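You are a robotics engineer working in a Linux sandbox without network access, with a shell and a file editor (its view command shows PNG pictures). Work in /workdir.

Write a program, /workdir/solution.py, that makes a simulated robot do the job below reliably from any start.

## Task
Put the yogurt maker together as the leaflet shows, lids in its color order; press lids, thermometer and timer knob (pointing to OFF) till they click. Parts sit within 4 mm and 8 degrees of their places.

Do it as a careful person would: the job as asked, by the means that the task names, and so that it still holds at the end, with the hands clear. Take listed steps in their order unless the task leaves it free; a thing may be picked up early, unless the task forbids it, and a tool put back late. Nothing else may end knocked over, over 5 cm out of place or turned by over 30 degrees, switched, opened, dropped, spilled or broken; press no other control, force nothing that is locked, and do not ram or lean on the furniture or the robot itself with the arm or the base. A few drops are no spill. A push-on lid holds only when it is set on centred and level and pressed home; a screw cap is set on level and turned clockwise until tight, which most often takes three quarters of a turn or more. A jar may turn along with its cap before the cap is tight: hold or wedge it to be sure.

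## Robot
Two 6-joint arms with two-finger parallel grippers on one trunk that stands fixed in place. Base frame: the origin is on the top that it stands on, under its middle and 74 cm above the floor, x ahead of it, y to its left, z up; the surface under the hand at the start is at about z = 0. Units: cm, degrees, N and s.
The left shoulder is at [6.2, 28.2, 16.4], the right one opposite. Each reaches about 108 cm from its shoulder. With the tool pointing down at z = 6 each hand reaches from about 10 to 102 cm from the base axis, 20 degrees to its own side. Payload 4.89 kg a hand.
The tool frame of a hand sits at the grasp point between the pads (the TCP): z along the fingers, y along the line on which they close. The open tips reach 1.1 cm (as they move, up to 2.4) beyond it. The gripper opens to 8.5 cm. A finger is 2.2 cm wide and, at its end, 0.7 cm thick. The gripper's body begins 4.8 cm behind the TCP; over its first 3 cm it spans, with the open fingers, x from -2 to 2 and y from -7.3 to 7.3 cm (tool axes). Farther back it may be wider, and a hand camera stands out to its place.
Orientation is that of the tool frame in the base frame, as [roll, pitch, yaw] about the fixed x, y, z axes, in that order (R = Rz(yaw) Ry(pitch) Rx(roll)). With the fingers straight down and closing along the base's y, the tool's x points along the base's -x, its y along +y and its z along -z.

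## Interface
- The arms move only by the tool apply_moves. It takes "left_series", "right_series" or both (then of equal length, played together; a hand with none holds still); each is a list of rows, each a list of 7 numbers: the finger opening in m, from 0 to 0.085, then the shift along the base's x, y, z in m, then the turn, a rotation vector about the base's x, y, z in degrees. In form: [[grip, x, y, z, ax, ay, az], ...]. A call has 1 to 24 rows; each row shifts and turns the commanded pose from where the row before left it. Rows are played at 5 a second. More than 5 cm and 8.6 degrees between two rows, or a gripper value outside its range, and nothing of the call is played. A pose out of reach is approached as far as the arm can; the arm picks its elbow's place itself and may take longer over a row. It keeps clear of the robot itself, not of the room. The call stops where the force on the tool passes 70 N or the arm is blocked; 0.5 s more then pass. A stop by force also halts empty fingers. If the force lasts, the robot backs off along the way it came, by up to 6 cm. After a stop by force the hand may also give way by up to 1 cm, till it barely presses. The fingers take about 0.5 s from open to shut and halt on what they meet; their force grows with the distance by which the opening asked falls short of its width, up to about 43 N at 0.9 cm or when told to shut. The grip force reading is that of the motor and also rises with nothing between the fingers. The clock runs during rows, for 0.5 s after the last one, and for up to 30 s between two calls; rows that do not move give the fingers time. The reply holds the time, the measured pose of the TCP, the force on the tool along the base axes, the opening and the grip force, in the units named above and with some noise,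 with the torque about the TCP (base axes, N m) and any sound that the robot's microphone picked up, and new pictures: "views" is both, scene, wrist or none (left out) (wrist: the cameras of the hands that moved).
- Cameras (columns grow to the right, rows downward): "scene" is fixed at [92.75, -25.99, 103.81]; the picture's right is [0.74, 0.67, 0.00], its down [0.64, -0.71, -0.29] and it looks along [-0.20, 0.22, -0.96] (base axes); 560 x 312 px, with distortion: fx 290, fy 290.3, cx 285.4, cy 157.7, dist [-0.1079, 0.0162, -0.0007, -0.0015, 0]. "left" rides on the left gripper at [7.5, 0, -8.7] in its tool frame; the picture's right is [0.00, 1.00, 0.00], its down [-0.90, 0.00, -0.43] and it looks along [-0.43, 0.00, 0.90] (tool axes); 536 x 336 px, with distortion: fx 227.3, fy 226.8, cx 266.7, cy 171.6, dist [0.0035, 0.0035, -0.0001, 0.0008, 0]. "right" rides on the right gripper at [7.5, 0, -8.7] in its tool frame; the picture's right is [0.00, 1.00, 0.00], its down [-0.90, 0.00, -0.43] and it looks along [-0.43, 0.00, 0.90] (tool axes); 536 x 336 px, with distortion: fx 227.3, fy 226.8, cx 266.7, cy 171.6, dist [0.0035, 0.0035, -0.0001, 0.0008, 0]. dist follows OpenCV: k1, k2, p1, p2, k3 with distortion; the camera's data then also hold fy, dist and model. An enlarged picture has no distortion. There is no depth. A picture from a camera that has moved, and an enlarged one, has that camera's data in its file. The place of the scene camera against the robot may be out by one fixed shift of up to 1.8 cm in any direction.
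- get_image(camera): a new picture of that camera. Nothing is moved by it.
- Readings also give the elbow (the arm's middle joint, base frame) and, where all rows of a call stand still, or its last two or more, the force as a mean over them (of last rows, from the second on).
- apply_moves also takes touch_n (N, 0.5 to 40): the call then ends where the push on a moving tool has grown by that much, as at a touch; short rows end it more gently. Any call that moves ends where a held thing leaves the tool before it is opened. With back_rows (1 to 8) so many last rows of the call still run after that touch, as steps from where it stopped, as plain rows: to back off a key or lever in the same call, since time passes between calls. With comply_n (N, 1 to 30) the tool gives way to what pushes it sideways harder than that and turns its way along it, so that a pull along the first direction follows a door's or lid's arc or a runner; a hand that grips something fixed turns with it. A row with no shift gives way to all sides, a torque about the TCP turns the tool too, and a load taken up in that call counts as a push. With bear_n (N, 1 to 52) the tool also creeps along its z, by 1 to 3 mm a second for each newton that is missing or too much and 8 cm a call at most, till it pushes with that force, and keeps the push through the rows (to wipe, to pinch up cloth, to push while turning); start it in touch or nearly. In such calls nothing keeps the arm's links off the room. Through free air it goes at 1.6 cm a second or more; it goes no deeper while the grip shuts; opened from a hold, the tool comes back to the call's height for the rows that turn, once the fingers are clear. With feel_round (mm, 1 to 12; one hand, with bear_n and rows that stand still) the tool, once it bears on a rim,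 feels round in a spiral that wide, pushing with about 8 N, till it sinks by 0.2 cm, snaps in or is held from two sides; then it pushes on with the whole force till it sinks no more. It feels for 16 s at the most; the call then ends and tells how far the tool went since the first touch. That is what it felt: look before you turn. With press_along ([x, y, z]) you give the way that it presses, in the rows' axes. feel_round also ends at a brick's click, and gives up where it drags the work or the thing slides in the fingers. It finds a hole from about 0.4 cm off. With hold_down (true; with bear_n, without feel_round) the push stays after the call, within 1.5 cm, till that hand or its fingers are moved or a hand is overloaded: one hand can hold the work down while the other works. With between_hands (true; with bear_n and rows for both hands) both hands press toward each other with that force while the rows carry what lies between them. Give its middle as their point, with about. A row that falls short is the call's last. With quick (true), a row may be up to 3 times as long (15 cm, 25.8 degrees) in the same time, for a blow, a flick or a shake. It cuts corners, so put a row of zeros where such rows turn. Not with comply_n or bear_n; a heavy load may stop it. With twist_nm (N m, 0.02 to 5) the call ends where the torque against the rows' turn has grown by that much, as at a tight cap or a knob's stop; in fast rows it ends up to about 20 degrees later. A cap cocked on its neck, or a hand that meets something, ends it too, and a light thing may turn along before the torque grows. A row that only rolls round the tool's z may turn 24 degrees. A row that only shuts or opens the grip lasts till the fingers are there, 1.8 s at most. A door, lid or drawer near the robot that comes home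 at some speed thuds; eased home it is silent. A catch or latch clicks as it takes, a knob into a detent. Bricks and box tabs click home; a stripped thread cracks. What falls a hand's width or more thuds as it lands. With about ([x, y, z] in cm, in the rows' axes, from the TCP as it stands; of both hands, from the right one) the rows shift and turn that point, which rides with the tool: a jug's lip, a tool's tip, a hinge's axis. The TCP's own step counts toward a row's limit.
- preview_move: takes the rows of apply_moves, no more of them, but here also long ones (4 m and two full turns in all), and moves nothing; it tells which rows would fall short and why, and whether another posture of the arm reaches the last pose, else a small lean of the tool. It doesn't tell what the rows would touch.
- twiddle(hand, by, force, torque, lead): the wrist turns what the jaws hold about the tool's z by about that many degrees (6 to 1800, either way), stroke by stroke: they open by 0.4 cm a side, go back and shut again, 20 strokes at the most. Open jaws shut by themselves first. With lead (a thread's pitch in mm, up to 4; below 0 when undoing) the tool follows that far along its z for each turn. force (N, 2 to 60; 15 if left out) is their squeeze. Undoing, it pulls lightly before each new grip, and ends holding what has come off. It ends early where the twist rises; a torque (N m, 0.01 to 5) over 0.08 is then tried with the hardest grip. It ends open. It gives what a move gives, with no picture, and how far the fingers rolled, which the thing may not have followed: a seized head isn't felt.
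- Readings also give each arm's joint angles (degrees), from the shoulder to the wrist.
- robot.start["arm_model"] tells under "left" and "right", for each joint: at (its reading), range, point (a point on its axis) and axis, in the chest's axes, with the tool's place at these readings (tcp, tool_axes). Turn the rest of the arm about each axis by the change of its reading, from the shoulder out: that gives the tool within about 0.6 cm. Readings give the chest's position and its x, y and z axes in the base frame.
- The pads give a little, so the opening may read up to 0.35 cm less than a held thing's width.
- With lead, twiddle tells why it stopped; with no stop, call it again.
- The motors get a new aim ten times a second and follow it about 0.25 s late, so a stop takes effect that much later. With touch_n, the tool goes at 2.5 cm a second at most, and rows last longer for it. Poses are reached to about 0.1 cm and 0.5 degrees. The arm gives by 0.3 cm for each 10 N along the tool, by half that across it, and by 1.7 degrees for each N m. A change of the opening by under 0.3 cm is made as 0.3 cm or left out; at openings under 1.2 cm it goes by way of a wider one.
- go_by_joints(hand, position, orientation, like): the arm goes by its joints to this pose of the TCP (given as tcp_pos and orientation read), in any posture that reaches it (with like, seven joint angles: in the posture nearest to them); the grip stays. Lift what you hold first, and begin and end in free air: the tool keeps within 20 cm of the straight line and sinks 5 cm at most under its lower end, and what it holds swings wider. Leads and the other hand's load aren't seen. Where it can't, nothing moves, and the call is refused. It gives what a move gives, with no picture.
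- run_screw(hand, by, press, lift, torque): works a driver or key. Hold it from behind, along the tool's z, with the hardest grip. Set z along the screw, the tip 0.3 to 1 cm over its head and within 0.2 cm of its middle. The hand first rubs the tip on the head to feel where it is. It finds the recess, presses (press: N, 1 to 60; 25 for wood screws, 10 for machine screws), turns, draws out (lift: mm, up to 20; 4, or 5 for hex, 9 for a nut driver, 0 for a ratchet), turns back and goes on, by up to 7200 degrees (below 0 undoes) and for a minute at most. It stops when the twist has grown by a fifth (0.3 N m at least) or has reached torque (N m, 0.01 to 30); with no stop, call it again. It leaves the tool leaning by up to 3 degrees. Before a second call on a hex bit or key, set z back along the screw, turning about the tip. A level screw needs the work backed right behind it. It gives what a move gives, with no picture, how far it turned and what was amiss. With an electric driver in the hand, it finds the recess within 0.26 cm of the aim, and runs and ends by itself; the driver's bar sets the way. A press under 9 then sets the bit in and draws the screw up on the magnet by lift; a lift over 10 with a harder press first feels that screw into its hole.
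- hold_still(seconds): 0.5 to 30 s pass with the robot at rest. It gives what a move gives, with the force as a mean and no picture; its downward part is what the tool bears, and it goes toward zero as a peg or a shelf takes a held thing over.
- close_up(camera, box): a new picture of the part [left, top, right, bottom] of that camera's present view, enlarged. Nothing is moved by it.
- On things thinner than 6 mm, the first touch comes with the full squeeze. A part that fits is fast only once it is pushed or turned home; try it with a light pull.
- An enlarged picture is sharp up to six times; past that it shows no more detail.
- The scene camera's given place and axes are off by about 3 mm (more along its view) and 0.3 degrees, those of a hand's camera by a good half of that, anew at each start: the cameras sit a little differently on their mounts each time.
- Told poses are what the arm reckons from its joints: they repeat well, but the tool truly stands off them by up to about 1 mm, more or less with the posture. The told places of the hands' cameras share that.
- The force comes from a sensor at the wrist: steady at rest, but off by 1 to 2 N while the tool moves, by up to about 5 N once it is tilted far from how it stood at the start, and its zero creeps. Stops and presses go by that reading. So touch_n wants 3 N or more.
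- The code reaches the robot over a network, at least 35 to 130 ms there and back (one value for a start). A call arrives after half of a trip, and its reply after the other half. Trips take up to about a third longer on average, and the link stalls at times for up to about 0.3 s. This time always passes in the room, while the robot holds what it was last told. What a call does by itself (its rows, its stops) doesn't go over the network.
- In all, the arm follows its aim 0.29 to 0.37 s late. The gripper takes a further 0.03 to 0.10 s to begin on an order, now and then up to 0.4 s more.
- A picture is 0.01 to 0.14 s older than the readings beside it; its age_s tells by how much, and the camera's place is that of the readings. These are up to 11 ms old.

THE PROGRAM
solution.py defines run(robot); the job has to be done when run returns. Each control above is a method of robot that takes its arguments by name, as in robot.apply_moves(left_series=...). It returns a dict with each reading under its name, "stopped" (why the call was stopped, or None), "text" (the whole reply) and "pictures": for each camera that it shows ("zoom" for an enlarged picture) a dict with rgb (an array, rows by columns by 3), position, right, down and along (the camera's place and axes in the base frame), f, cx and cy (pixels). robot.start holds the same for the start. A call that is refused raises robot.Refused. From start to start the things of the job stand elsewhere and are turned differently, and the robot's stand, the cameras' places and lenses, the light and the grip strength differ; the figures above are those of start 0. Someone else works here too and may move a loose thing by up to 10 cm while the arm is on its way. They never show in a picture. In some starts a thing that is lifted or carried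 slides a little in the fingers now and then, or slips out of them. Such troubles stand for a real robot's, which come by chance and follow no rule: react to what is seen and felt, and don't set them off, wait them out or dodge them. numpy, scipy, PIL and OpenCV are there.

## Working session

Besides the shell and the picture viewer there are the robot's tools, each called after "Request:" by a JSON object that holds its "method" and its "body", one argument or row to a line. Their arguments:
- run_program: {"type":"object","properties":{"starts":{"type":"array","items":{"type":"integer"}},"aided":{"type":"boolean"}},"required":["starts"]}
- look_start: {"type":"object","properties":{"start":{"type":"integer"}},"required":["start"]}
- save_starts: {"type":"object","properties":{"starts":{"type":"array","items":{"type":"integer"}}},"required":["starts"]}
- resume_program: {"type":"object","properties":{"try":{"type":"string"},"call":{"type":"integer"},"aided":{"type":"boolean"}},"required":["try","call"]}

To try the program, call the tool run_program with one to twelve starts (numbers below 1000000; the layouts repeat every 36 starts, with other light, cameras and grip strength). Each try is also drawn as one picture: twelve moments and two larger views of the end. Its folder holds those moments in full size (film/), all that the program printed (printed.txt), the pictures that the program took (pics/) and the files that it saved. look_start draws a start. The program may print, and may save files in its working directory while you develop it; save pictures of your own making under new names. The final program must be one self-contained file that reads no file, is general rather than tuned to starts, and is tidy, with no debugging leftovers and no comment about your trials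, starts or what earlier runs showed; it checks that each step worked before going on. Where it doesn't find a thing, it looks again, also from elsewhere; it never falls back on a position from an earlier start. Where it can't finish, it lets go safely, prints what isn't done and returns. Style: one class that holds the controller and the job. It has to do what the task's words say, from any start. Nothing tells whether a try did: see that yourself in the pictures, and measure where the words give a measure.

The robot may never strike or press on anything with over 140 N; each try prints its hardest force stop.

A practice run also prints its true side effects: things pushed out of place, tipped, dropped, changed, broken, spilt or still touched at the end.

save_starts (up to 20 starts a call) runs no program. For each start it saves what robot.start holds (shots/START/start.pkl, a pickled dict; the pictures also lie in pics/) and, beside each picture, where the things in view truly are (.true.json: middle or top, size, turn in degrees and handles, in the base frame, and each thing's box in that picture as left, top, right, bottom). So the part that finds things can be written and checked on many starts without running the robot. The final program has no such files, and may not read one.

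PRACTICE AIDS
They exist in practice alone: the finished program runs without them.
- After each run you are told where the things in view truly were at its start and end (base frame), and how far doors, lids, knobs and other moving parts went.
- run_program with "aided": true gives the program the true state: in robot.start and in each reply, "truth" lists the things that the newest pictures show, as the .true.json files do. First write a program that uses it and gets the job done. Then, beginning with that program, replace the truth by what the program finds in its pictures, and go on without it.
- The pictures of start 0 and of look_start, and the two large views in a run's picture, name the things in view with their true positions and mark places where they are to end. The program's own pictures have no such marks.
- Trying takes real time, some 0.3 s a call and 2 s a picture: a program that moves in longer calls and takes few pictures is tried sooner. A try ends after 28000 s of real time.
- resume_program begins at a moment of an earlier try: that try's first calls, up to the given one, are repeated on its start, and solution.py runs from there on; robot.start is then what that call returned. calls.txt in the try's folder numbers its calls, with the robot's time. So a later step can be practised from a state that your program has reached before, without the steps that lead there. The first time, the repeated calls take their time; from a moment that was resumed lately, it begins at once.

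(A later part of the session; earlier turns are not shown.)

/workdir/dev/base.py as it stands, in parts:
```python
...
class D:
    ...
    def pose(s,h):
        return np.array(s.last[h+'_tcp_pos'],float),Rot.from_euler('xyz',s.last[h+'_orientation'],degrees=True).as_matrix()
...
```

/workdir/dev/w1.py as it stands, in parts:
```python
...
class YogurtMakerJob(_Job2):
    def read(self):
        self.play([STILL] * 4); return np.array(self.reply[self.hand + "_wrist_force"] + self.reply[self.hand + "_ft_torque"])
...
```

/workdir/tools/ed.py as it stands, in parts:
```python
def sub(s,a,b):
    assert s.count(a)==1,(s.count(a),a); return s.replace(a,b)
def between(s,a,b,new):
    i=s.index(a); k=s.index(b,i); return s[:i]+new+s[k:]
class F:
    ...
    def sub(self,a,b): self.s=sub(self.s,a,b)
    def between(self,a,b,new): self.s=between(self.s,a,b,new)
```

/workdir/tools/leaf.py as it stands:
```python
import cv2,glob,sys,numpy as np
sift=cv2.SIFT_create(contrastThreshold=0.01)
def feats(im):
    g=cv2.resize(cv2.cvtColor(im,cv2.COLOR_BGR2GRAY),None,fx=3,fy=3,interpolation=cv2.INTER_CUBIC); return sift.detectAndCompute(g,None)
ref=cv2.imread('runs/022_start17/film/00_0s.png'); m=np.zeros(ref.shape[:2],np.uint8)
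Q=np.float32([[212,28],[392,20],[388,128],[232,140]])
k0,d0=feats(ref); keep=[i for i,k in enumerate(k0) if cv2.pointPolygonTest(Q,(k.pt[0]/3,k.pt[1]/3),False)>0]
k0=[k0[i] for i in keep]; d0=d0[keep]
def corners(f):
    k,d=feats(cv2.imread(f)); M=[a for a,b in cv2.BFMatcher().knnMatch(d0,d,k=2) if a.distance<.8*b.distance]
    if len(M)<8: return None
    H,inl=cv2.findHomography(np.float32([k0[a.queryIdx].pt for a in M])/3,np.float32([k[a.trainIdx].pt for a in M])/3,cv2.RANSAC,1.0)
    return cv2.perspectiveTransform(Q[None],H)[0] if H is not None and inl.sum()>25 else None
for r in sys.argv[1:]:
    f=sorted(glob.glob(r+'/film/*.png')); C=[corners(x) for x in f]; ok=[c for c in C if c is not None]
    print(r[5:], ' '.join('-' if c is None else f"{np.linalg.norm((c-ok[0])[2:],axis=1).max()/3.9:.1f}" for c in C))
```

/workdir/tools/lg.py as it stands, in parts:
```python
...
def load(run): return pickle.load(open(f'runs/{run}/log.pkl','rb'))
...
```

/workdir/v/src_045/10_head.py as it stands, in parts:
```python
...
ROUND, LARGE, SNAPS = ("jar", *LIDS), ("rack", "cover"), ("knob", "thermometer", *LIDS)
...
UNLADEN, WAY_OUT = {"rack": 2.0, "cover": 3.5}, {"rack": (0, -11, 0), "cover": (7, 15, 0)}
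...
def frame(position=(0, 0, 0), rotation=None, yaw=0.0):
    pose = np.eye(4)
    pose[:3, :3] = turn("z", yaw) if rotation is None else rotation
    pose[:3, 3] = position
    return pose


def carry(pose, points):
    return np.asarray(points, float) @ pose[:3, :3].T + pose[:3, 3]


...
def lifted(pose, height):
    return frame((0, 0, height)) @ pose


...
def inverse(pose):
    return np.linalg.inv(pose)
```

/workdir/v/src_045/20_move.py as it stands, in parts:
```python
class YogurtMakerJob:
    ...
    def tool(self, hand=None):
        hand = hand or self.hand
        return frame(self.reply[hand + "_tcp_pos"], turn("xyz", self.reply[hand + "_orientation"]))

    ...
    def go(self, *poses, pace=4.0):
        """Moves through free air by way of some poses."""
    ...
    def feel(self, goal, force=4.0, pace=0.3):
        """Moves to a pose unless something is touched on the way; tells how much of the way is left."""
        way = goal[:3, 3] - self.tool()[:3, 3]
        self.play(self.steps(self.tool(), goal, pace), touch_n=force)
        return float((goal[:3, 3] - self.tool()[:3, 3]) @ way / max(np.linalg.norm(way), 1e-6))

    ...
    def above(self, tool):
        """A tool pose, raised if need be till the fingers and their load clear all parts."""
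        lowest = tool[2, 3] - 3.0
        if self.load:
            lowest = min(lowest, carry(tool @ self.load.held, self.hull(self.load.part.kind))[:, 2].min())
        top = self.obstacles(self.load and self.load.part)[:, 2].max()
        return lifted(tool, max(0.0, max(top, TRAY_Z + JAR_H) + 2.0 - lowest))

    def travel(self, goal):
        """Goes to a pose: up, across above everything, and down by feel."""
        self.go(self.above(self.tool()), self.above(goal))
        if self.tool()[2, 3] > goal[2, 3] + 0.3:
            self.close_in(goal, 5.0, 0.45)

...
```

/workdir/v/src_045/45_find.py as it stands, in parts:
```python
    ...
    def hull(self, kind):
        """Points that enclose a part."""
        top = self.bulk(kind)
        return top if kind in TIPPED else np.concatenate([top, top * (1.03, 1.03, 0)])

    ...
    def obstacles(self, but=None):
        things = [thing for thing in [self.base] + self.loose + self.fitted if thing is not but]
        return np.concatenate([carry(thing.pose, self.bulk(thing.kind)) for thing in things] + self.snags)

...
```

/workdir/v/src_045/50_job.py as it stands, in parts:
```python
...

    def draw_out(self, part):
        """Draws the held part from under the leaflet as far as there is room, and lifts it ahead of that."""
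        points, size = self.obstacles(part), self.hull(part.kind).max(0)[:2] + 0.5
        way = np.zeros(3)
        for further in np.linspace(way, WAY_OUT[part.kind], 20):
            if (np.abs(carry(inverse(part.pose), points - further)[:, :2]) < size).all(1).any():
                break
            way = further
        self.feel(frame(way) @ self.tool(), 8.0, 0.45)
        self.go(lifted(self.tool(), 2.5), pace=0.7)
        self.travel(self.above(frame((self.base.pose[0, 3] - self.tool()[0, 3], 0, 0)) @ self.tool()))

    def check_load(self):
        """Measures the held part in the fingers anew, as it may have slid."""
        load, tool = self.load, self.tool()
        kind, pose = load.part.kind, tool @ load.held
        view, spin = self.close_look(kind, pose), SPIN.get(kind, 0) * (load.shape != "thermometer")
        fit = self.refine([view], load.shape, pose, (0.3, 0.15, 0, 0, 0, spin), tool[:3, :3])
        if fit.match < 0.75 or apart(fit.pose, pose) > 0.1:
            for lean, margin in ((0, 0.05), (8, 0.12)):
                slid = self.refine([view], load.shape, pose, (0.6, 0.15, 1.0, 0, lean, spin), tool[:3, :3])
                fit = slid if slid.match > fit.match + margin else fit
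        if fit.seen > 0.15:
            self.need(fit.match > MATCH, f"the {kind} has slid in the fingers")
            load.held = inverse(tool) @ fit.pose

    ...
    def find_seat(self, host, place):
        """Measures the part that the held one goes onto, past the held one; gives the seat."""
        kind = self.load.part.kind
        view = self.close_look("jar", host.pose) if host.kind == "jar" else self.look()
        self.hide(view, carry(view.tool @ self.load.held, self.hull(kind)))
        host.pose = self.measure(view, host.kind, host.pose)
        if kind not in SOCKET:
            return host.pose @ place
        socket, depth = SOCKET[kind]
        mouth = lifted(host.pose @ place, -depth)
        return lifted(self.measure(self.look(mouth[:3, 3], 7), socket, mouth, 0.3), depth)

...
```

View /workdir/v/a.png

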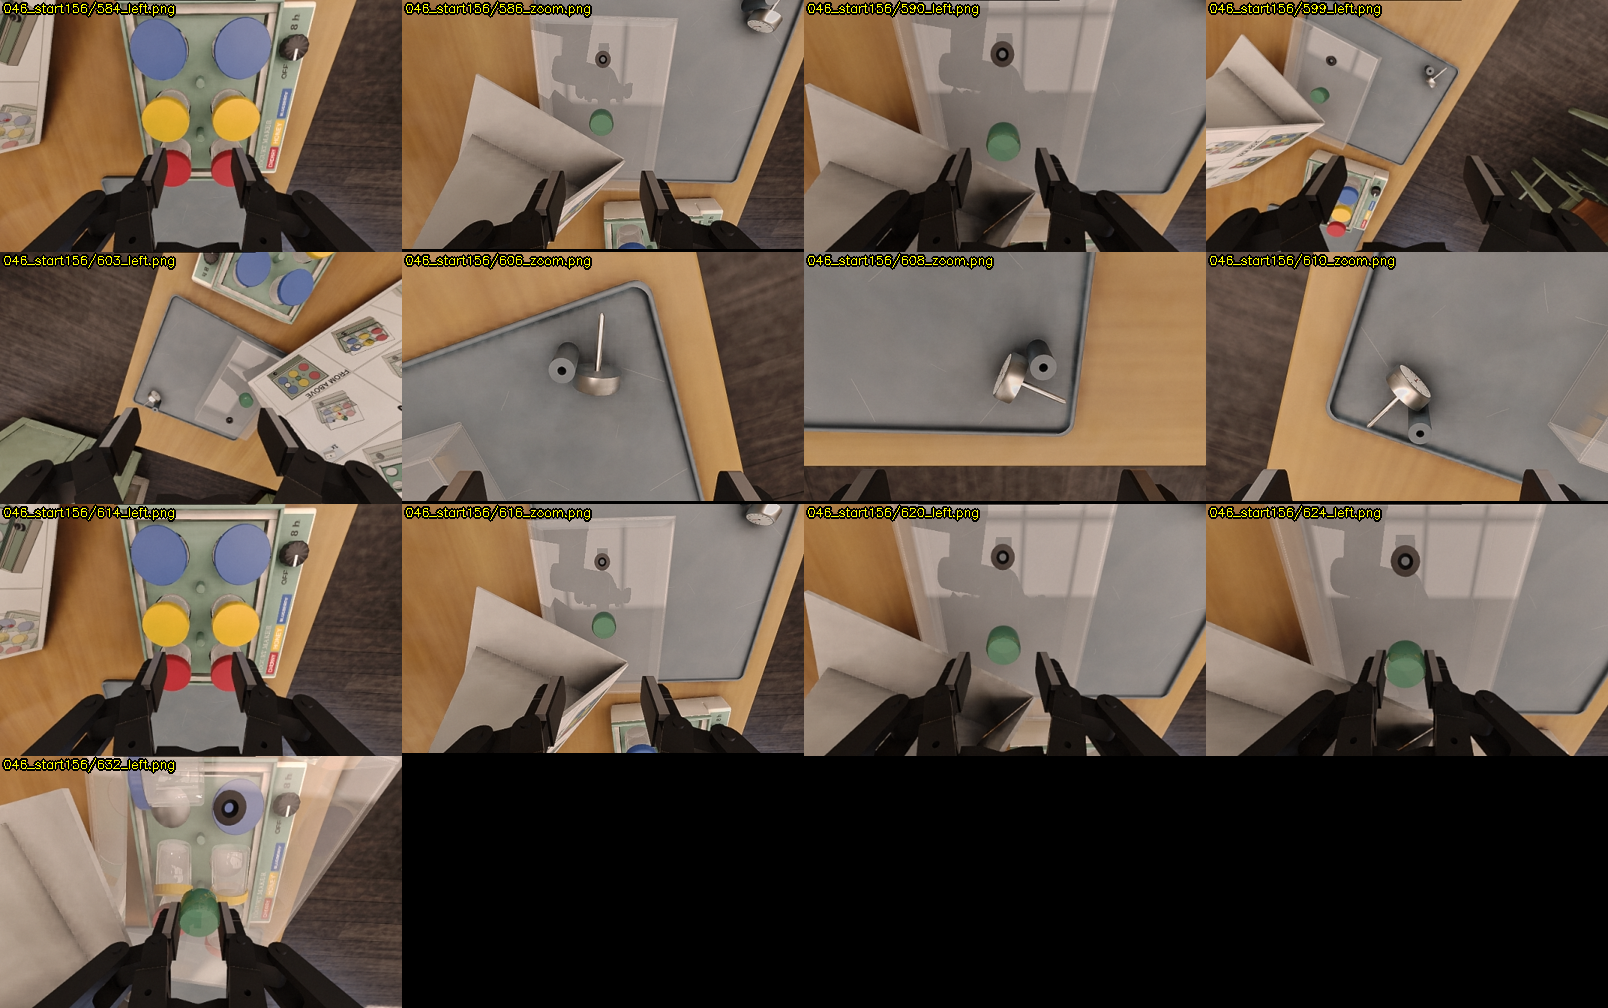

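```bash
cd /workdir && cat > /tmp/e.py <<'EOF'
exec(open("tools/ed.py").read())
with F("src/50_job.py") as f:
    f.between('''    def draw_out(self, part):''', '''    def check_load(self):''', '''    def draw_out(self, part):
        """Draws the held part from under the leaflet as far as there is room, and lifts it ahead of that."""
        self.snags = []
        points, size = self.obstacles(part), self.hull(part.kind).max(0)[:2] + 0.5
        way = np.zeros(3)
        for further in np.linspace(way, WAY_OUT[part.kind], 20):
            if (np.abs(carry(inverse(part.pose), points - further)[:, :2]) < size).all(1).any():
                break
            way = further
        start = self.tool()
        self.feel(frame(way) @ start, 8.0, 0.45)
        self.load.origin = frame(self.tool()[:3, 3] - start[:3, 3]) @ self.load.origin
        self.go(lifted(self.tool(), 2.5), pace=0.7)
        self.check_load()
        self.travel(self.above(frame((self.base.pose[0, 3] - self.tool()[0, 3], 0, 0)) @ self.tool()))

''')
with F("src/20_move.py") as f:
    f.sub('''        """A tool pose, raised if need be till the fingers and their load clear all parts."""''', '''        """A tool pose, raised if need be till the fingers and their load clear all parts, even if a large one tips."""''')
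    f.sub('''            lowest = min(lowest, carry(tool @ self.load.held, self.hull(self.load.part.kind))[:, 2].min())''', '''            kind = self.load.part.kind
            lowest = min(lowest, carry(tool @ self.load.held, self.hull(kind))[:, 2].min() - 3.0 * (kind in LARGE))''')
EOF
python3 /tmp/e.py; awk 'length>120' src/*.py; ./build.sh; python3 tools/leaf.py runs/046_*
```

```text
1423 solution.py
046_start123 0.0 2.2 2.2 2.3 2.1 2.2 2.0 2.1 2.2 2.1 2.1 2.3
046_start143 0.0 - 0.2 - - - 0.1 - - - - 0.0
046_start144 0.0 - 0.2 - - 0.1 0.3 0.2 0.8 0.5 0.2 0.1
046_start147 0.0 2.6 2.7 2.9 3.1 2.6 3.3 3.2 3.2 - 3.4 2.8
046_start156 0.0 0.3 0.3 0.1 0.2 0.2 0.2 3.6 4.9 - 7.5 7.3
046_start161 0.0 - - - - - - - - - - 1.8
046_start166 0.0 - 1.9 - 2.3 1.9 - 1.5 - 1.5 2.5 1.7
046_start168 0.0 2.3 2.5 2.2 2.2 2.2 2.3 2.3 2.2 2.3 2.3 2.3
046_start173 0.0 0.5 0.2 0.1 0.2 0.6 0.2 0.2 - - 0.1 0.1
046_start177 0.0 - 0.1 0.3 0.3 0.6 0.3 - 0.2 0.1 0.3 0.1
```

Request:
{"method": "run_program", "body": {
  "starts": [156,120,54],
  "aided": true
}}

```text
start 156: the program ran to its end; ended at 986 s after 627 calls; force stops 0; side effects: none; picture: runs/047_start156/film.png
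truly, at the start (base frame, cm): yogurt maker base middle [65.9, -11.9, 2.9], turned 93.0 degrees; jar rack middle [53.9, -40.7, 2.8], turned 92.0 degrees; yogurt jar middle [74.6, -47.6, 3.9], turned 92.0 degrees; yogurt jar middle [66.7, -48.0, 3.9], turned 92.0 degrees; yogurt jar middle [74.3, -39.7, 3.9], turned 92.0 degrees; yogurt jar middle [66.4, -40.1, 3.9], turned 92.0 degrees; yogurt jar middle [73.9, -31.8, 3.9], turned 92.0 degrees; yogurt jar middle [66.0, -32.2, 3.9], turned 92.0 degrees; clear cover middle [54.3, 17.8, 4.4], turned 88.0 degrees; red jar lid middle [67.1, 16.4, 1.1], turned 88.0 degrees; red jar lid middle [75.1, 24.2, 1.1], turned 88.0 degrees; yellow jar lid middle [74.7, 8.2, 1.1], turned 88.0 degrees; yellow jar lid middle [67.4, 24.4, 1.1], turned 88.0 degrees; blue jar lid middle [74.9, 16.2, 1.1], turned 88.0 degrees; blue jar lid middle [66.9, 8.4, 1.1], turned 88.0 degrees; dial thermometer middle [74.9, 30.8, 2.2], turned 154.0 degrees
truly, at the end (base frame, cm): yogurt maker base middle [65.9, -11.9, 2.9], turned 93.0 degrees; jar rack middle [63.7, -12.1, 4.5], turned 93.0 degrees; yogurt jar middle [68.0, -19.1, 5.6], turned 58.0 degrees; yogurt jar middle [60.3, -19.5, 5.6], turned 140.0 degrees; yogurt jar middle [67.6, -11.8, 5.6], turned 133.0 degrees; yogurt jar middle [59.8, -12.3, 5.6], turned 133.0 degrees; yogurt jar middle [67.3, -4.7, 5.6], turned 178.0 degrees; yogurt jar middle [59.5, -5.1, 5.6], turned 92.0 degrees; clear cover middle [63.6, -12.0, 8.9], turned 93.0 degrees; red jar lid middle [68.0, -19.1, 8.7], turned -171.0 degrees; red jar lid middle [60.3, -19.5, 8.7], turned 138.0 degrees; yellow jar lid middle [59.8, -12.3, 8.7], turned 123.0 degrees; yellow jar lid middle [67.6, -11.8, 8.7],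 turned 99.0 degrees; blue jar lid middle [67.3, -4.7, 8.7], turned 88.0 degrees; blue jar lid middle [59.5, -5.1, 8.7], turned 88.0 degrees; dial thermometer middle [63.3, -4.9, 9.8], turned 91.0 degrees
Trying again: the cover slipped out of the fingers

start 120: the program ran to its end; ended at 961 s after 629 calls; force stops 0; side effects: none; picture: runs/047_start120/film.png
truly, at the start (base frame, cm): yogurt maker base middle [65.9, -11.9, 2.9], turned 93.0 degrees; jar rack middle [53.9, -40.7, 2.8], turned 92.0 degrees; yogurt jar middle [74.6, -47.6, 3.9], turned 92.0 degrees; yogurt jar middle [66.7, -48.0, 3.9], turned 92.0 degrees; yogurt jar middle [74.3, -39.7, 3.9], turned 92.0 degrees; yogurt jar middle [66.4, -40.1, 3.9], turned 92.0 degrees; yogurt jar middle [73.9, -31.8, 3.9], turned 92.0 degrees; yogurt jar middle [66.0, -32.2, 3.9], turned 92.0 degrees; clear cover middle [54.3, 17.8, 4.4], turned 88.0 degrees; red jar lid middle [67.1, 16.4, 1.1], turned 88.0 degrees; red jar lid middle [75.1, 24.2, 1.1], turned 88.0 degrees; yellow jar lid middle [74.7, 8.2, 1.1], turned 88.0 degrees; yellow jar lid middle [67.4, 24.4, 1.1], turned 88.0 degrees; blue jar lid middle [74.9, 16.2, 1.1], turned 88.0 degrees; blue jar lid middle [66.9, 8.4, 1.1], turned 88.0 degrees; dial thermometer middle [74.9, 30.8, 2.2], turned 154.0 degrees
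truly, at the end (base frame, cm): yogurt maker base middle [65.9, -11.9, 2.9], turned 93.0 degrees; jar rack middle [63.7, -12.2, 4.5], turned 93.0 degrees; yogurt jar middle [68.0, -19.1, 5.6], turned 58.0 degrees; yogurt jar middle [60.3, -19.4, 5.6], turned 138.0 degrees; yogurt jar middle [67.6, -11.8, 5.6], turned 138.0 degrees; yogurt jar middle [59.8, -12.2, 5.6], turned 133.0 degrees; yogurt jar middle [67.4, -4.6, 5.6], turned 178.0 degrees; yogurt jar middle [59.5, -5.1, 5.6], turned 98.0 degrees; clear cover middle [63.8, -12.0, 8.9], turned 93.0 degrees; red jar lid middle [60.3, -19.4, 8.7], turned 93.0 degrees; red jar lid middle [68.0, -19.1, 8.7], turned -127.0 degrees; yellow jar lid middle [59.8, -12.2, 8.7], turned 123.0 degrees; yellow jar lid middle [67.6, -11.8, 8.7], turned 94.0 degrees; blue jar lid middle [67.4, -4.6, 8.7], turned 88.0 degrees; blue jar lid middle [59.5, -5.1, 8.7], turned 88.0 degrees; dial thermometer middle [63.5, -4.8, 9.7], turned 92.0 degrees

start 54: the program ran to its end; ended at 893 s after 567 calls; force stops 0; side effects: none; picture: runs/047_start54/film.png
truly, at the start (base frame, cm): yogurt maker base middle [64.8, -1.4, 2.9], turned 90.0 degrees; jar rack middle [54.3, -30.8, 2.8], turned 94.0 degrees; yogurt jar middle [75.1, -37.2, 3.9], turned 94.0 degrees; yogurt jar middle [67.2, -37.7, 3.9], turned 94.0 degrees; yogurt jar middle [74.6, -29.3, 3.9], turned 94.0 degrees; yogurt jar middle [67.8, -29.0, 3.9], turned 78.0 degrees; yogurt jar middle [74.1, -21.5, 3.9], turned 94.0 degrees; yogurt jar middle [66.2, -22.0, 3.9], turned 94.0 degrees; clear cover middle [54.3, 27.0, 4.4], turned 90.0 degrees; red jar lid middle [67.2, 26.0, 1.1], turned 90.0 degrees; red jar lid middle [75.0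, 34.0, 1.1], turned 90.0 degrees; yellow jar lid middle [75.0, 18.0, 1.1], turned 90.0 degrees; yellow jar lid middle [67.2, 34.0, 1.1], turned 90.0 degrees; blue jar lid middle [75.0, 26.0, 1.1], turned 90.0 degrees; blue jar lid middle [67.2, 18.0, 1.1], turned 90.0 degrees; dial thermometer middle [72.3, 40.8, 3.4], turned 90.0 degrees
truly, at the end (base frame, cm): yogurt maker base middle [64.8, -1.4, 2.9], turned 90.0 degrees; jar rack middle [62.6, -1.4, 4.5], turned -90.0 degrees; yogurt jar middle [66.6, -8.6, 5.6], turned 54.0 degrees; yogurt jar middle [58.7, -8.6, 5.6], turned 139.0 degrees; yogurt jar middle [66.5, -1.5, 5.6], turned 134.0 degrees; yogurt jar middle [58.6, -1.4, 5.6], turned 43.0 degrees; yogurt jar middle [66.4, 5.8, 5.6], turned 174.0 degrees; yogurt jar middle [58.7, 5.8, 5.6], turned 89.0 degrees; clear cover middle [62.6, -1.3, 8.9], turned 89.0 degrees; red jar lid middle [66.6, -8.6, 8.7], turned 115.0 degrees; red jar lid middle [58.7, -8.6, 8.7], turned 125.0 degrees; yellow jar lid middle [66.5, -1.5, 8.7], turned 40.0 degrees; yellow jar lid middle [58.6, -1.4, 8.7], turned 90.0 degrees; blue jar lid middle [58.7, 5.8, 8.7], turned 115.0 degrees; blue jar lid middle [66.4, 5.8, 8.7], turned 130.0 degrees; dial thermometer middle [62.7, 5.9, 9.7], turned 89.0 degrees
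```

```bash
cd /workdir && ls runs | tail -15 && python3 tools/leaf.py runs/047_* ; cat build.sh; wc -l src/*.py
```

```text
044_start22
045_start22
046_start123
046_start143
046_start144
046_start147
046_start156
046_start161
046_start166
046_start168
046_start173
046_start177
047_start120
047_start156
047_start54
047_start120 0.0 0.5 0.1 0.1 0.2 0.1 0.1 0.1 - 5.4 - -
047_start156 0.0 0.1 0.1 0.2 0.1 0.2 0.2 4.9 5.3 - 2.7 2.8
047_start54 0.0 - 0.1 0.2 - - - 5.2 - 5.2 5.2 5.1
#!/bin/bash
cd /workdir; cat src/*.py > solution.py; [ "$1" = final ] || cat dev/hook.py >> solution.py; python3 -c "import ast;ast.parse(open('solution.py').read())" && wc -l solution.py
  157 src/10_head.py
  132 src/20_move.py
  155 src/30_shapes.py
  244 src/40_sight.py
  278 src/45_find.py
  372 src/50_job.py
 1338 total
```

```bash
cd /workdir && cat tools/leaf.py; ls runs/047_start54 runs/047_start54/film; cat tools/mont.py
```

```text
import cv2,glob,sys,numpy as np
sift=cv2.SIFT_create(contrastThreshold=0.01)
def feats(im):
    g=cv2.resize(cv2.cvtColor(im,cv2.COLOR_BGR2GRAY),None,fx=3,fy=3,interpolation=cv2.INTER_CUBIC); return sift.detectAndCompute(g,None)
ref=cv2.imread('runs/022_start17/film/00_0s.png'); m=np.zeros(ref.shape[:2],np.uint8)
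Q=np.float32([[212,28],[392,20],[388,128],[232,140]])
k0,d0=feats(ref); keep=[i for i,k in enumerate(k0) if cv2.pointPolygonTest(Q,(k.pt[0]/3,k.pt[1]/3),False)>0]
k0=[k0[i] for i in keep]; d0=d0[keep]
def corners(f):
    k,d=feats(cv2.imread(f)); M=[a for a,b in cv2.BFMatcher().knnMatch(d0,d,k=2) if a.distance<.8*b.distance]
    if len(M)<8: return None
    H,inl=cv2.findHomography(np.float32([k0[a.queryIdx].pt for a in M])/3,np.float32([k[a.trainIdx].pt for a in M])/3,cv2.RANSAC,1.0)
    return cv2.perspectiveTransform(Q[None],H)[0] if H is not None and inl.sum()>25 else None
for r in sys.argv[1:]:
    f=sorted(glob.glob(r+'/film/*.png')); C=[corners(x) for x in f]; ok=[c for c in C if c is not None]
    print(r[5:], ' '.join('-' if c is None else f"{np.linalg.norm((c-ok[0])[2:],axis=1).max()/3.9:.1f}" for c in C))
runs/047_start54:
calls.txt
film
film.png
log.pkl
log.txt
pics
printed.txt
solution.py
states.pkl

runs/047_start54/film:
00_0s.png
01_44s.png
02_73s.png
03_112s.png
04_161s.png
05_228s.png
06_286s.png
07_397s.png
08_559s.png
09_726s.png
10_805s.png
11_893s.png
import sys, cv2, numpy as np
def mont(files,out,cols=3,scale=1.0,label=True):
    ims=[]
    for f in files:
        im=cv2.imread(f) if isinstance(f,str) else f
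        im=cv2.resize(im,None,fx=scale,fy=scale,interpolation=cv2.INTER_CUBIC) if scale!=1 else im.copy()
        if label and isinstance(f,str):
            t='/'.join(f.split('/')[-3:]).replace('/pics','')
            cv2.putText(im,t,(3,12),0,0.4,(0,0,0),3);cv2.putText(im,t,(3,12),0,0.4,(0,255,255),1)
        ims.append(im)
    h=max(i.shape[0] for i in ims);w=max(i.shape[1] for i in ims)
    rows=(len(ims)+cols-1)//cols
    M=np.zeros((rows*h,cols*w,3),np.uint8)
    for k,i in enumerate(ims):
        M[(k//cols)*h:(k//cols)*h+i.shape[0],(k%cols)*w:(k%cols)*w+i.shape[1]]=i
    cv2.imwrite(out,M)
if __name__=='__main__':
    mont(sys.argv[4:],sys.argv[1],int(sys.argv[2]),float(sys.argv[3]))
```

```bash
cd /workdir && cat src/10_head.py src/20_move.py
```

```text
"""Puts the yogurt maker together: knob, rack, jars, lids, cover, thermometer.

The hand cameras find each part by its known outline. A held part is measured in
the fingers and its seat is measured below it before the part is set down.
Lengths are in cm, angles in degrees, poses are 4 x 4 matrices.
"""
from itertools import cycle, product
from types import SimpleNamespace

import cv2
import numpy as np
from scipy.ndimage import gaussian_filter1d
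from scipy.optimize import least_squares
from scipy.spatial.transform import Rotation

UP = np.array([0.0, 0.0, 1.0])
SIDE = {"left": 1, "right": -1}
OTHER = {"left": "right", "right": "left"}
ARM_AXIS = np.array([6.2, 42.0])

# The base's frame has its origin under the middle of the well, with x to the
# right and y to the back for someone who faces the panel.
TRAY_Z, WELL_Z, PANEL_Z, LEDGE_Z, RIM_Z = 0.5, 2.2, 4.0, 5.0, 5.7
SHAFT = (7.45, -10.8)
LABELS = {"red": (-11.0, -6.65), "yellow": (-6.42, -2.07), "blue": (-1.83, 2.53)}
PANEL_EDGES = [((a + 0.3, -10.9, b - 0.3, -10.9), (0, 1), colour) for colour, (a, b) in LABELS.items()] + [
    ((-11, -12.1, -11, -11.2), (-1, 0), "red"), ((2.53, -12.1, 2.53, -11.2), (1, 0), "blue"),
    ((-11, -9.1, 11, -9.1), (0, 1), "dark"), ((3, -12.41, 11, -12.41), (0, -1), "dark"),
    ((-11.4, -10.8, -11.4, -9.3), (-1, 0), "dark"), ((11.4, -12.2, 11.4, -9.3), (1, 0), "dark")]
LIDS = {colour + " lid": colour for colour in LABELS}
HOLES = [(x, y) for x in (-7.2, 0.0, 7.2) for y in (3.9, -3.9)]
PIN_R, SHAFT_H = 0.2, 0.9
HOLE_R, PLATE_H, PLATE_T, POST_H = 2.54, 2.21, 0.28, 4.6
KNOB_R, KNOB_H = 1.37, 1.75
JAR_R, JAR_H, MOUTH_R, LIP_R, HOLLOW_R, BOTTOM_T = 2.4, 6.8, 2.063, 0.093, 2.1, 0.41
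LID_R, LID_H, LID_SINK = 2.63, 1.24, 0.9
COVER_H, HANDLE_R, HANDLE_H = 5.55, 1.44, 7.65
GROMMET_X, GROMMET_R, GROMMET_H = 7.2, 0.88, 6.0
HEAD_R, HEAD_H, STEM_R, STEM_L, NEEDLE_AT = 1.7, 1.26, 0.16, 3.75, 166.0
HOLDER_R, HOLDER_H, BORE_R = 0.8, 4.3, 0.255

# Width between the pads, opening, and heights of the finger tips and of the part's top.
GRASP = {"knob": (2.7, 4.2, 0.55, KNOB_H), "rack": (2.7, 5.4, 1.1, PLATE_H),
         "jar": (4.8, 6.3, JAR_H - 3.0, JAR_H), "cover": (2.9, 5.0, COVER_H + 0.45, HANDLE_H),
         "thermometer": (3.4, 5.0, -1.1, 0.0), **dict.fromkeys(LIDS, (5.3, 6.6, 0.25, LID_H))}
STOCK = {"right": {"rack": 1, "jar": 6, "knob": 1},
         "left": {"cover": 1, **dict.fromkeys(LIDS, 2), "thermometer": 1, "holder": 1}}
# How far a part overlaps what it goes onto.
ENTRY = {"knob": SHAFT_H, "rack": RIM_Z - WELL_Z, "jar": PLATE_H, "cover": RIM_Z - LEDGE_Z, "thermometer": STEM_L,
         **dict.fromkeys(LIDS, 1.0)}
# How far above its seat a part may come to rest, where that is not 0.5.
SLACK = {"cover": 0.25, "thermometer": 2.9}
# The parts that have a socket, and how far below their seat that is.
SOCKET = {"knob": ("shaft", 0.0), "thermometer": ("grommet", HEAD_H)}
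ROUND, LARGE, SNAPS = ("jar", *LIDS), ("rack", "cover"), ("knob", "thermometer", *LIDS)
# The most that a large part weighs (N) with nothing on it, and the way that is open to it on its tray.
UNLADEN, WAY_OUT = {"rack": 2.0, "cover": 3.5}, {"rack": (0, -11, 0), "cover": (7, 15, 0)}
# How far the turn of a part is searched about a guess.
SPIN = {"base": 2, "rack": 2, "cover": 2, "knob": 10, "thermometer": 8}
# Parts that can be stood up again: the radius that they lie on, and the places on
# their axes where they may be held, with their widths there.
TIPPED = {"jar": (JAR_R, [(3.7, 2 * JAR_R), (1.3, 2 * JAR_R), (5.6, 2 * JAR_R - 0.15)]),
          "thermometer": (HEAD_R, [(-0.6, 2 * HEAD_R), (-0.2, 2 * HEAD_R), (-2.8, 2 * STEM_R), (-3.6, 2 * STEM_R)])}
# The tilts at which they come to rest, flat or leaning on something, with the heights of their origins.
RESTS = {"jar": ((90, JAR_R), (66, 1.6), (27, 0.6)), "thermometer": ((90, HEAD_R), (68, 2.05), (145, 0.5), (180, 0.0))}
# Their headings when a leaning hand takes them: its wrist is then away from the leaflet and high above the table.
LAID = {"jar": -70, "thermometer": 90}
# The share of an outline that has to be found: as a rule, of clear glass, amid the rack's edges, and beyond doubt.
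MATCH, FAINT, DISTINCT, SURE = 0.48, 0.4, 0.53, 0.77
# How a tray is surveyed: from how far ahead of its middle, how far to either side and how far turned, and how widely.
VANTAGES = (-6, 4, 0, 22), (2, 8, 25, 22), (-2, 4, -15, 22), (-6, 4, 0, 30)
# How far beyond a seat the hand stops to see it past its load.
LOOKOUT = 3.5
STILL, WRIST_RANGE = [0.0] * 6, 165.0

# What is more inside an edge than outside it, as weights of red, green, blue.
TINT = {"any": (0, 0, 0), "light": (0.33, 0.34, 0.33),
        "dark": (-0.33, -0.34, -0.33), "green": (-1, 1, 0), "red": (0.7, -0.7, 0),
        "yellow": (0.4, 0.4, -0.8), "blue": (-0.5, -0.5, 1)}


def turn(axis, angle):
    return Rotation.from_euler(axis, angle, degrees=True).as_matrix()


def frame(position=(0, 0, 0), rotation=None, yaw=0.0):
    pose = np.eye(4)
    pose[:3, :3] = turn("z", yaw) if rotation is None else rotation
    pose[:3, 3] = position
    return pose


def carry(pose, points):
    return np.asarray(points, float) @ pose[:3, :3].T + pose[:3, 3]


def heading(vector):
    return float(np.degrees(np.arctan2(vector[1], vector[0])))


def wrap(angle):
    return (angle + 180.0) % 360.0 - 180.0


def tilt(pose):
    return float(np.degrees(np.arccos(np.clip(pose[2, 2], -1, 1))))


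def tipped(pose):
    return tilt(pose) > 35


def unrolled(pose):
    """A pose, turned about its own z till its y is level."""
    return frame(pose[:3, 3], turn("z", heading(pose[:3, 2])) @ turn("y", tilt(pose)))


def apart(a, b):
    """The level distance between two poses."""
    return float(np.linalg.norm(a[:2, 3] - b[:2, 3]))


def ramp(x, low, high):
    return np.clip((x - low) / (high - low), 0, 1)


def downward(yaw):
    """The tool's rotation with the fingers straight down; at 0 the camera is on the robot's side."""
    return turn("z", yaw) @ np.diag([-1.0, 1.0, -1.0])


def leaning(yaw, lean):
    """The tool's rotation with the wrist leant away from the camera's side."""
    return turn("z", yaw) @ turn("y", lean) @ downward(0)


def tip_reach(gap):
    """How far the finger tips stand beyond the TCP at an opening."""
    return float(np.interp(gap, [0, 3, 5, 6.5, 8.5], [2.42, 2.36, 2.1, 1.77, 1.08]))


def lifted(pose, height):
    return frame((0, 0, height)) @ pose


def backed(tool, distance):
    return tool @ frame((0, 0, -distance))


def nudged(pose, step, axes, pivot):
    """A pose after a step of shift and turn, given in some axes, about a pivot."""
    spin = Rotation.from_rotvec(axes @ step[3:], degrees=True).as_matrix()
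    return frame(pivot + axes @ step[:3] - spin @ pivot, spin) @ pose


def inverse(pose):
    return np.linalg.inv(pose)


class YogurtMakerJob:
    """Controller and job. A step that fails raises RuntimeError and is tried again."""

    def __init__(self, robot):
        self.robot, self.reply, self.hand = robot, robot.start, "right"
        self.grip = {hand: 8.5 for hand in SIDE}
        self.mount = {hand: np.eye(4) for hand in SIDE}
        self.lens = {hand: self.make_view(hand, robot.start["pictures"][hand], self.tool(hand), 8.5) for hand in SIDE}
        self.base = SimpleNamespace(kind="base", pose=frame((57, 0, 0)))
        self.loose, self.fitted, self.emptied = [], [], {hand: [] for hand in SIDE}
        self.vantages = {hand: cycle(VANTAGES) for hand in SIDE}
        self.load, self.snapped, self.snags, self.bare = None, False, [], []

    @staticmethod
    def need(condition, trouble):
        if not condition:
            raise RuntimeError(trouble)

    # ---------------------------------------------------------------- moving

    def tool(self, hand=None):
        hand = hand or self.hand
        return frame(self.reply[hand + "_tcp_pos"], turn("xyz", self.reply[hand + "_orientation"]))

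    def gap(self):
        return self.reply[self.hand + "_finger_gap"]

    def force(self):
        return self.reply[self.hand + "_wrist_force"][2]

    def weigh(self):
        self.play([STILL] * 4)
        return -self.force()

    def play(self, steps, **options):
        """Plays steps of shift (cm) and turn; tells why they stopped, if they did."""
        rows = [[self.grip[self.hand] / 100, *(float(x) / 100 for x in step[:3]), *map(float, step[3:])]
                for step in steps]
        for first in range(0, len(rows), 24):
            self.reply = self.robot.apply_moves(**{self.hand + "_series": rows[first:first + 24]}, **options)
            self.snapped |= any(line.startswith("heard") and ("snap" in line or "click" in line)
                                for line in self.reply["text"].splitlines())
            if self.load and self.gap() < max(self.load.width - 0.6, 0.4 * self.load.width):
                kind, self.load = self.load.part.kind, None
                raise RuntimeError(f"the {kind} slipped out of the fingers")
            if self.reply["stopped"]:
                break
        return self.reply["stopped"]

    def yaw(self, pose):
        """The yaw of a tool pose, within the turn that the working hand's wrist can make."""
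        middle = -15 * SIDE[self.hand]
        return wrap(heading(pose[:3, 1]) - 90 - middle) + middle

    def strain(self, pose):
        """By how much the wrist would have to turn past its range for a tool pose."""
        ahead, inward = pose[0, 3] - ARM_AXIS[0], ARM_AXIS[1] - SIDE[self.hand] * pose[1, 3]
        swing = np.degrees(np.arctan2(inward, ahead) - np.arcsin(min(1, 13.3 / np.hypot(ahead, inward))))
        return max(0.0, abs(swing + SIDE[self.hand] * self.yaw(pose)) - WRIST_RANGE)

    def steps(self, start, end, pace):
        """A straight way between two poses that keeps the wrist within its range."""
        yaw, shift = self.yaw(start), end[:3, 3] - start[:3, 3]
        spin = self.yaw(end) - yaw
        first = turn("z", -yaw) @ start[:3, :3]
        lean = Rotation.from_matrix(turn("z", -yaw - spin) @ end[:3, :3] @ first.T).as_rotvec(degrees=True)
        count = int(max(np.linalg.norm(shift) / pace, np.hypot(spin, np.linalg.norm(lean)) / 8)) + 1
        way = [Rotation.from_euler("z", yaw + t * spin, degrees=True) * Rotation.from_rotvec(t * lean, degrees=True)
               for t in np.linspace(0, 1, count + 1)]
        return [[*shift / count, *(b * a.inv()).as_rotvec(degrees=True)] for a, b in zip(way, way[1:])]

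    def go(self, *poses, pace=4.0):
        """Moves through free air by way of some poses."""
        steps = []
        for start, end in zip((self.tool(), *poses), poses):
            steps += self.steps(start, end, pace) + [STILL] * 2
        stopped = self.play(steps[:-1])
        self.need(not stopped, f"the arm was stopped: {stopped}")
        self.need(np.linalg.norm(self.tool()[:3, 3] - poses[-1][:3, 3]) < 1.0, "a pose is out of reach")

    def feel(self, goal, force=4.0, pace=0.3):
        """Moves to a pose unless something is touched on the way; tells how much of the way is left."""
        way = goal[:3, 3] - self.tool()[:3, 3]
        self.play(self.steps(self.tool(), goal, pace), touch_n=force)
        return float((goal[:3, 3] - self.tool()[:3, 3]) @ way / max(np.linalg.norm(way), 1e-6))

    def close_in(self, goal, force=4.0, pace=0.3):
        """Moves to a pose by feel; where the way is barred, the finger tips mark an obstacle."""
        if self.feel(goal, force, pace) > 0.25:
            tips = [(0, side * (self.gap() / 2 + 0.4), tip_reach(self.gap())) for side in (-1, 1)]
            self.snags.append(carry(self.tool(), tips))
            raise RuntimeError("something is in the hand's way")

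    def settle(self, goal):
        """Takes out the error that a move has left; the joints make no turns of under half a degree."""
        for _ in range(5):
            step = np.sum(self.steps(self.tool(), goal, 4.0), 0)
            step[3:] *= np.abs(step[3:]) > 0.28
            if np.linalg.norm(step[:3] * (1, 1, 0.4)) < 0.05 and not step[3:].any():
                break
            count = int(max(np.linalg.norm(step[:3]), np.linalg.norm(step[3:]) / 4)) + 1
            self.play([step / count] * count + [STILL])

    def above(self, tool):
        """A tool pose, raised if need be till the fingers and their load clear all parts, even if a large one tips."""
        lowest = tool[2, 3] - 3.0
        if self.load:
            kind = self.load.part.kind
            lowest = min(lowest, carry(tool @ self.load.held, self.hull(kind))[:, 2].min() - 3.0 * (kind in LARGE))
        top = self.obstacles(self.load and self.load.part)[:, 2].max()
        return lifted(tool, max(0.0, max(top, TRAY_Z + JAR_H) + 2.0 - lowest))

    def travel(self, goal):
        """Goes to a pose: up, across above everything, and down by feel."""
        self.go(self.above(self.tool()), self.above(goal))
        if self.tool()[2, 3] > goal[2, 3] + 0.3:
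            self.close_in(goal, 5.0, 0.45)

    def fingers(self, opening):
        self.grip[self.hand] = float(np.clip(opening, 0, 8.5))
        self.play([STILL] * 3)

    def park(self):
        self.travel(frame((60, 42 * SIDE[self.hand], 36), downward(0)))

    def use(self, hand):
        """Makes a hand the working one, with the other out of its way."""
        if hand != self.hand:
            self.park()
            self.hand = hand
```

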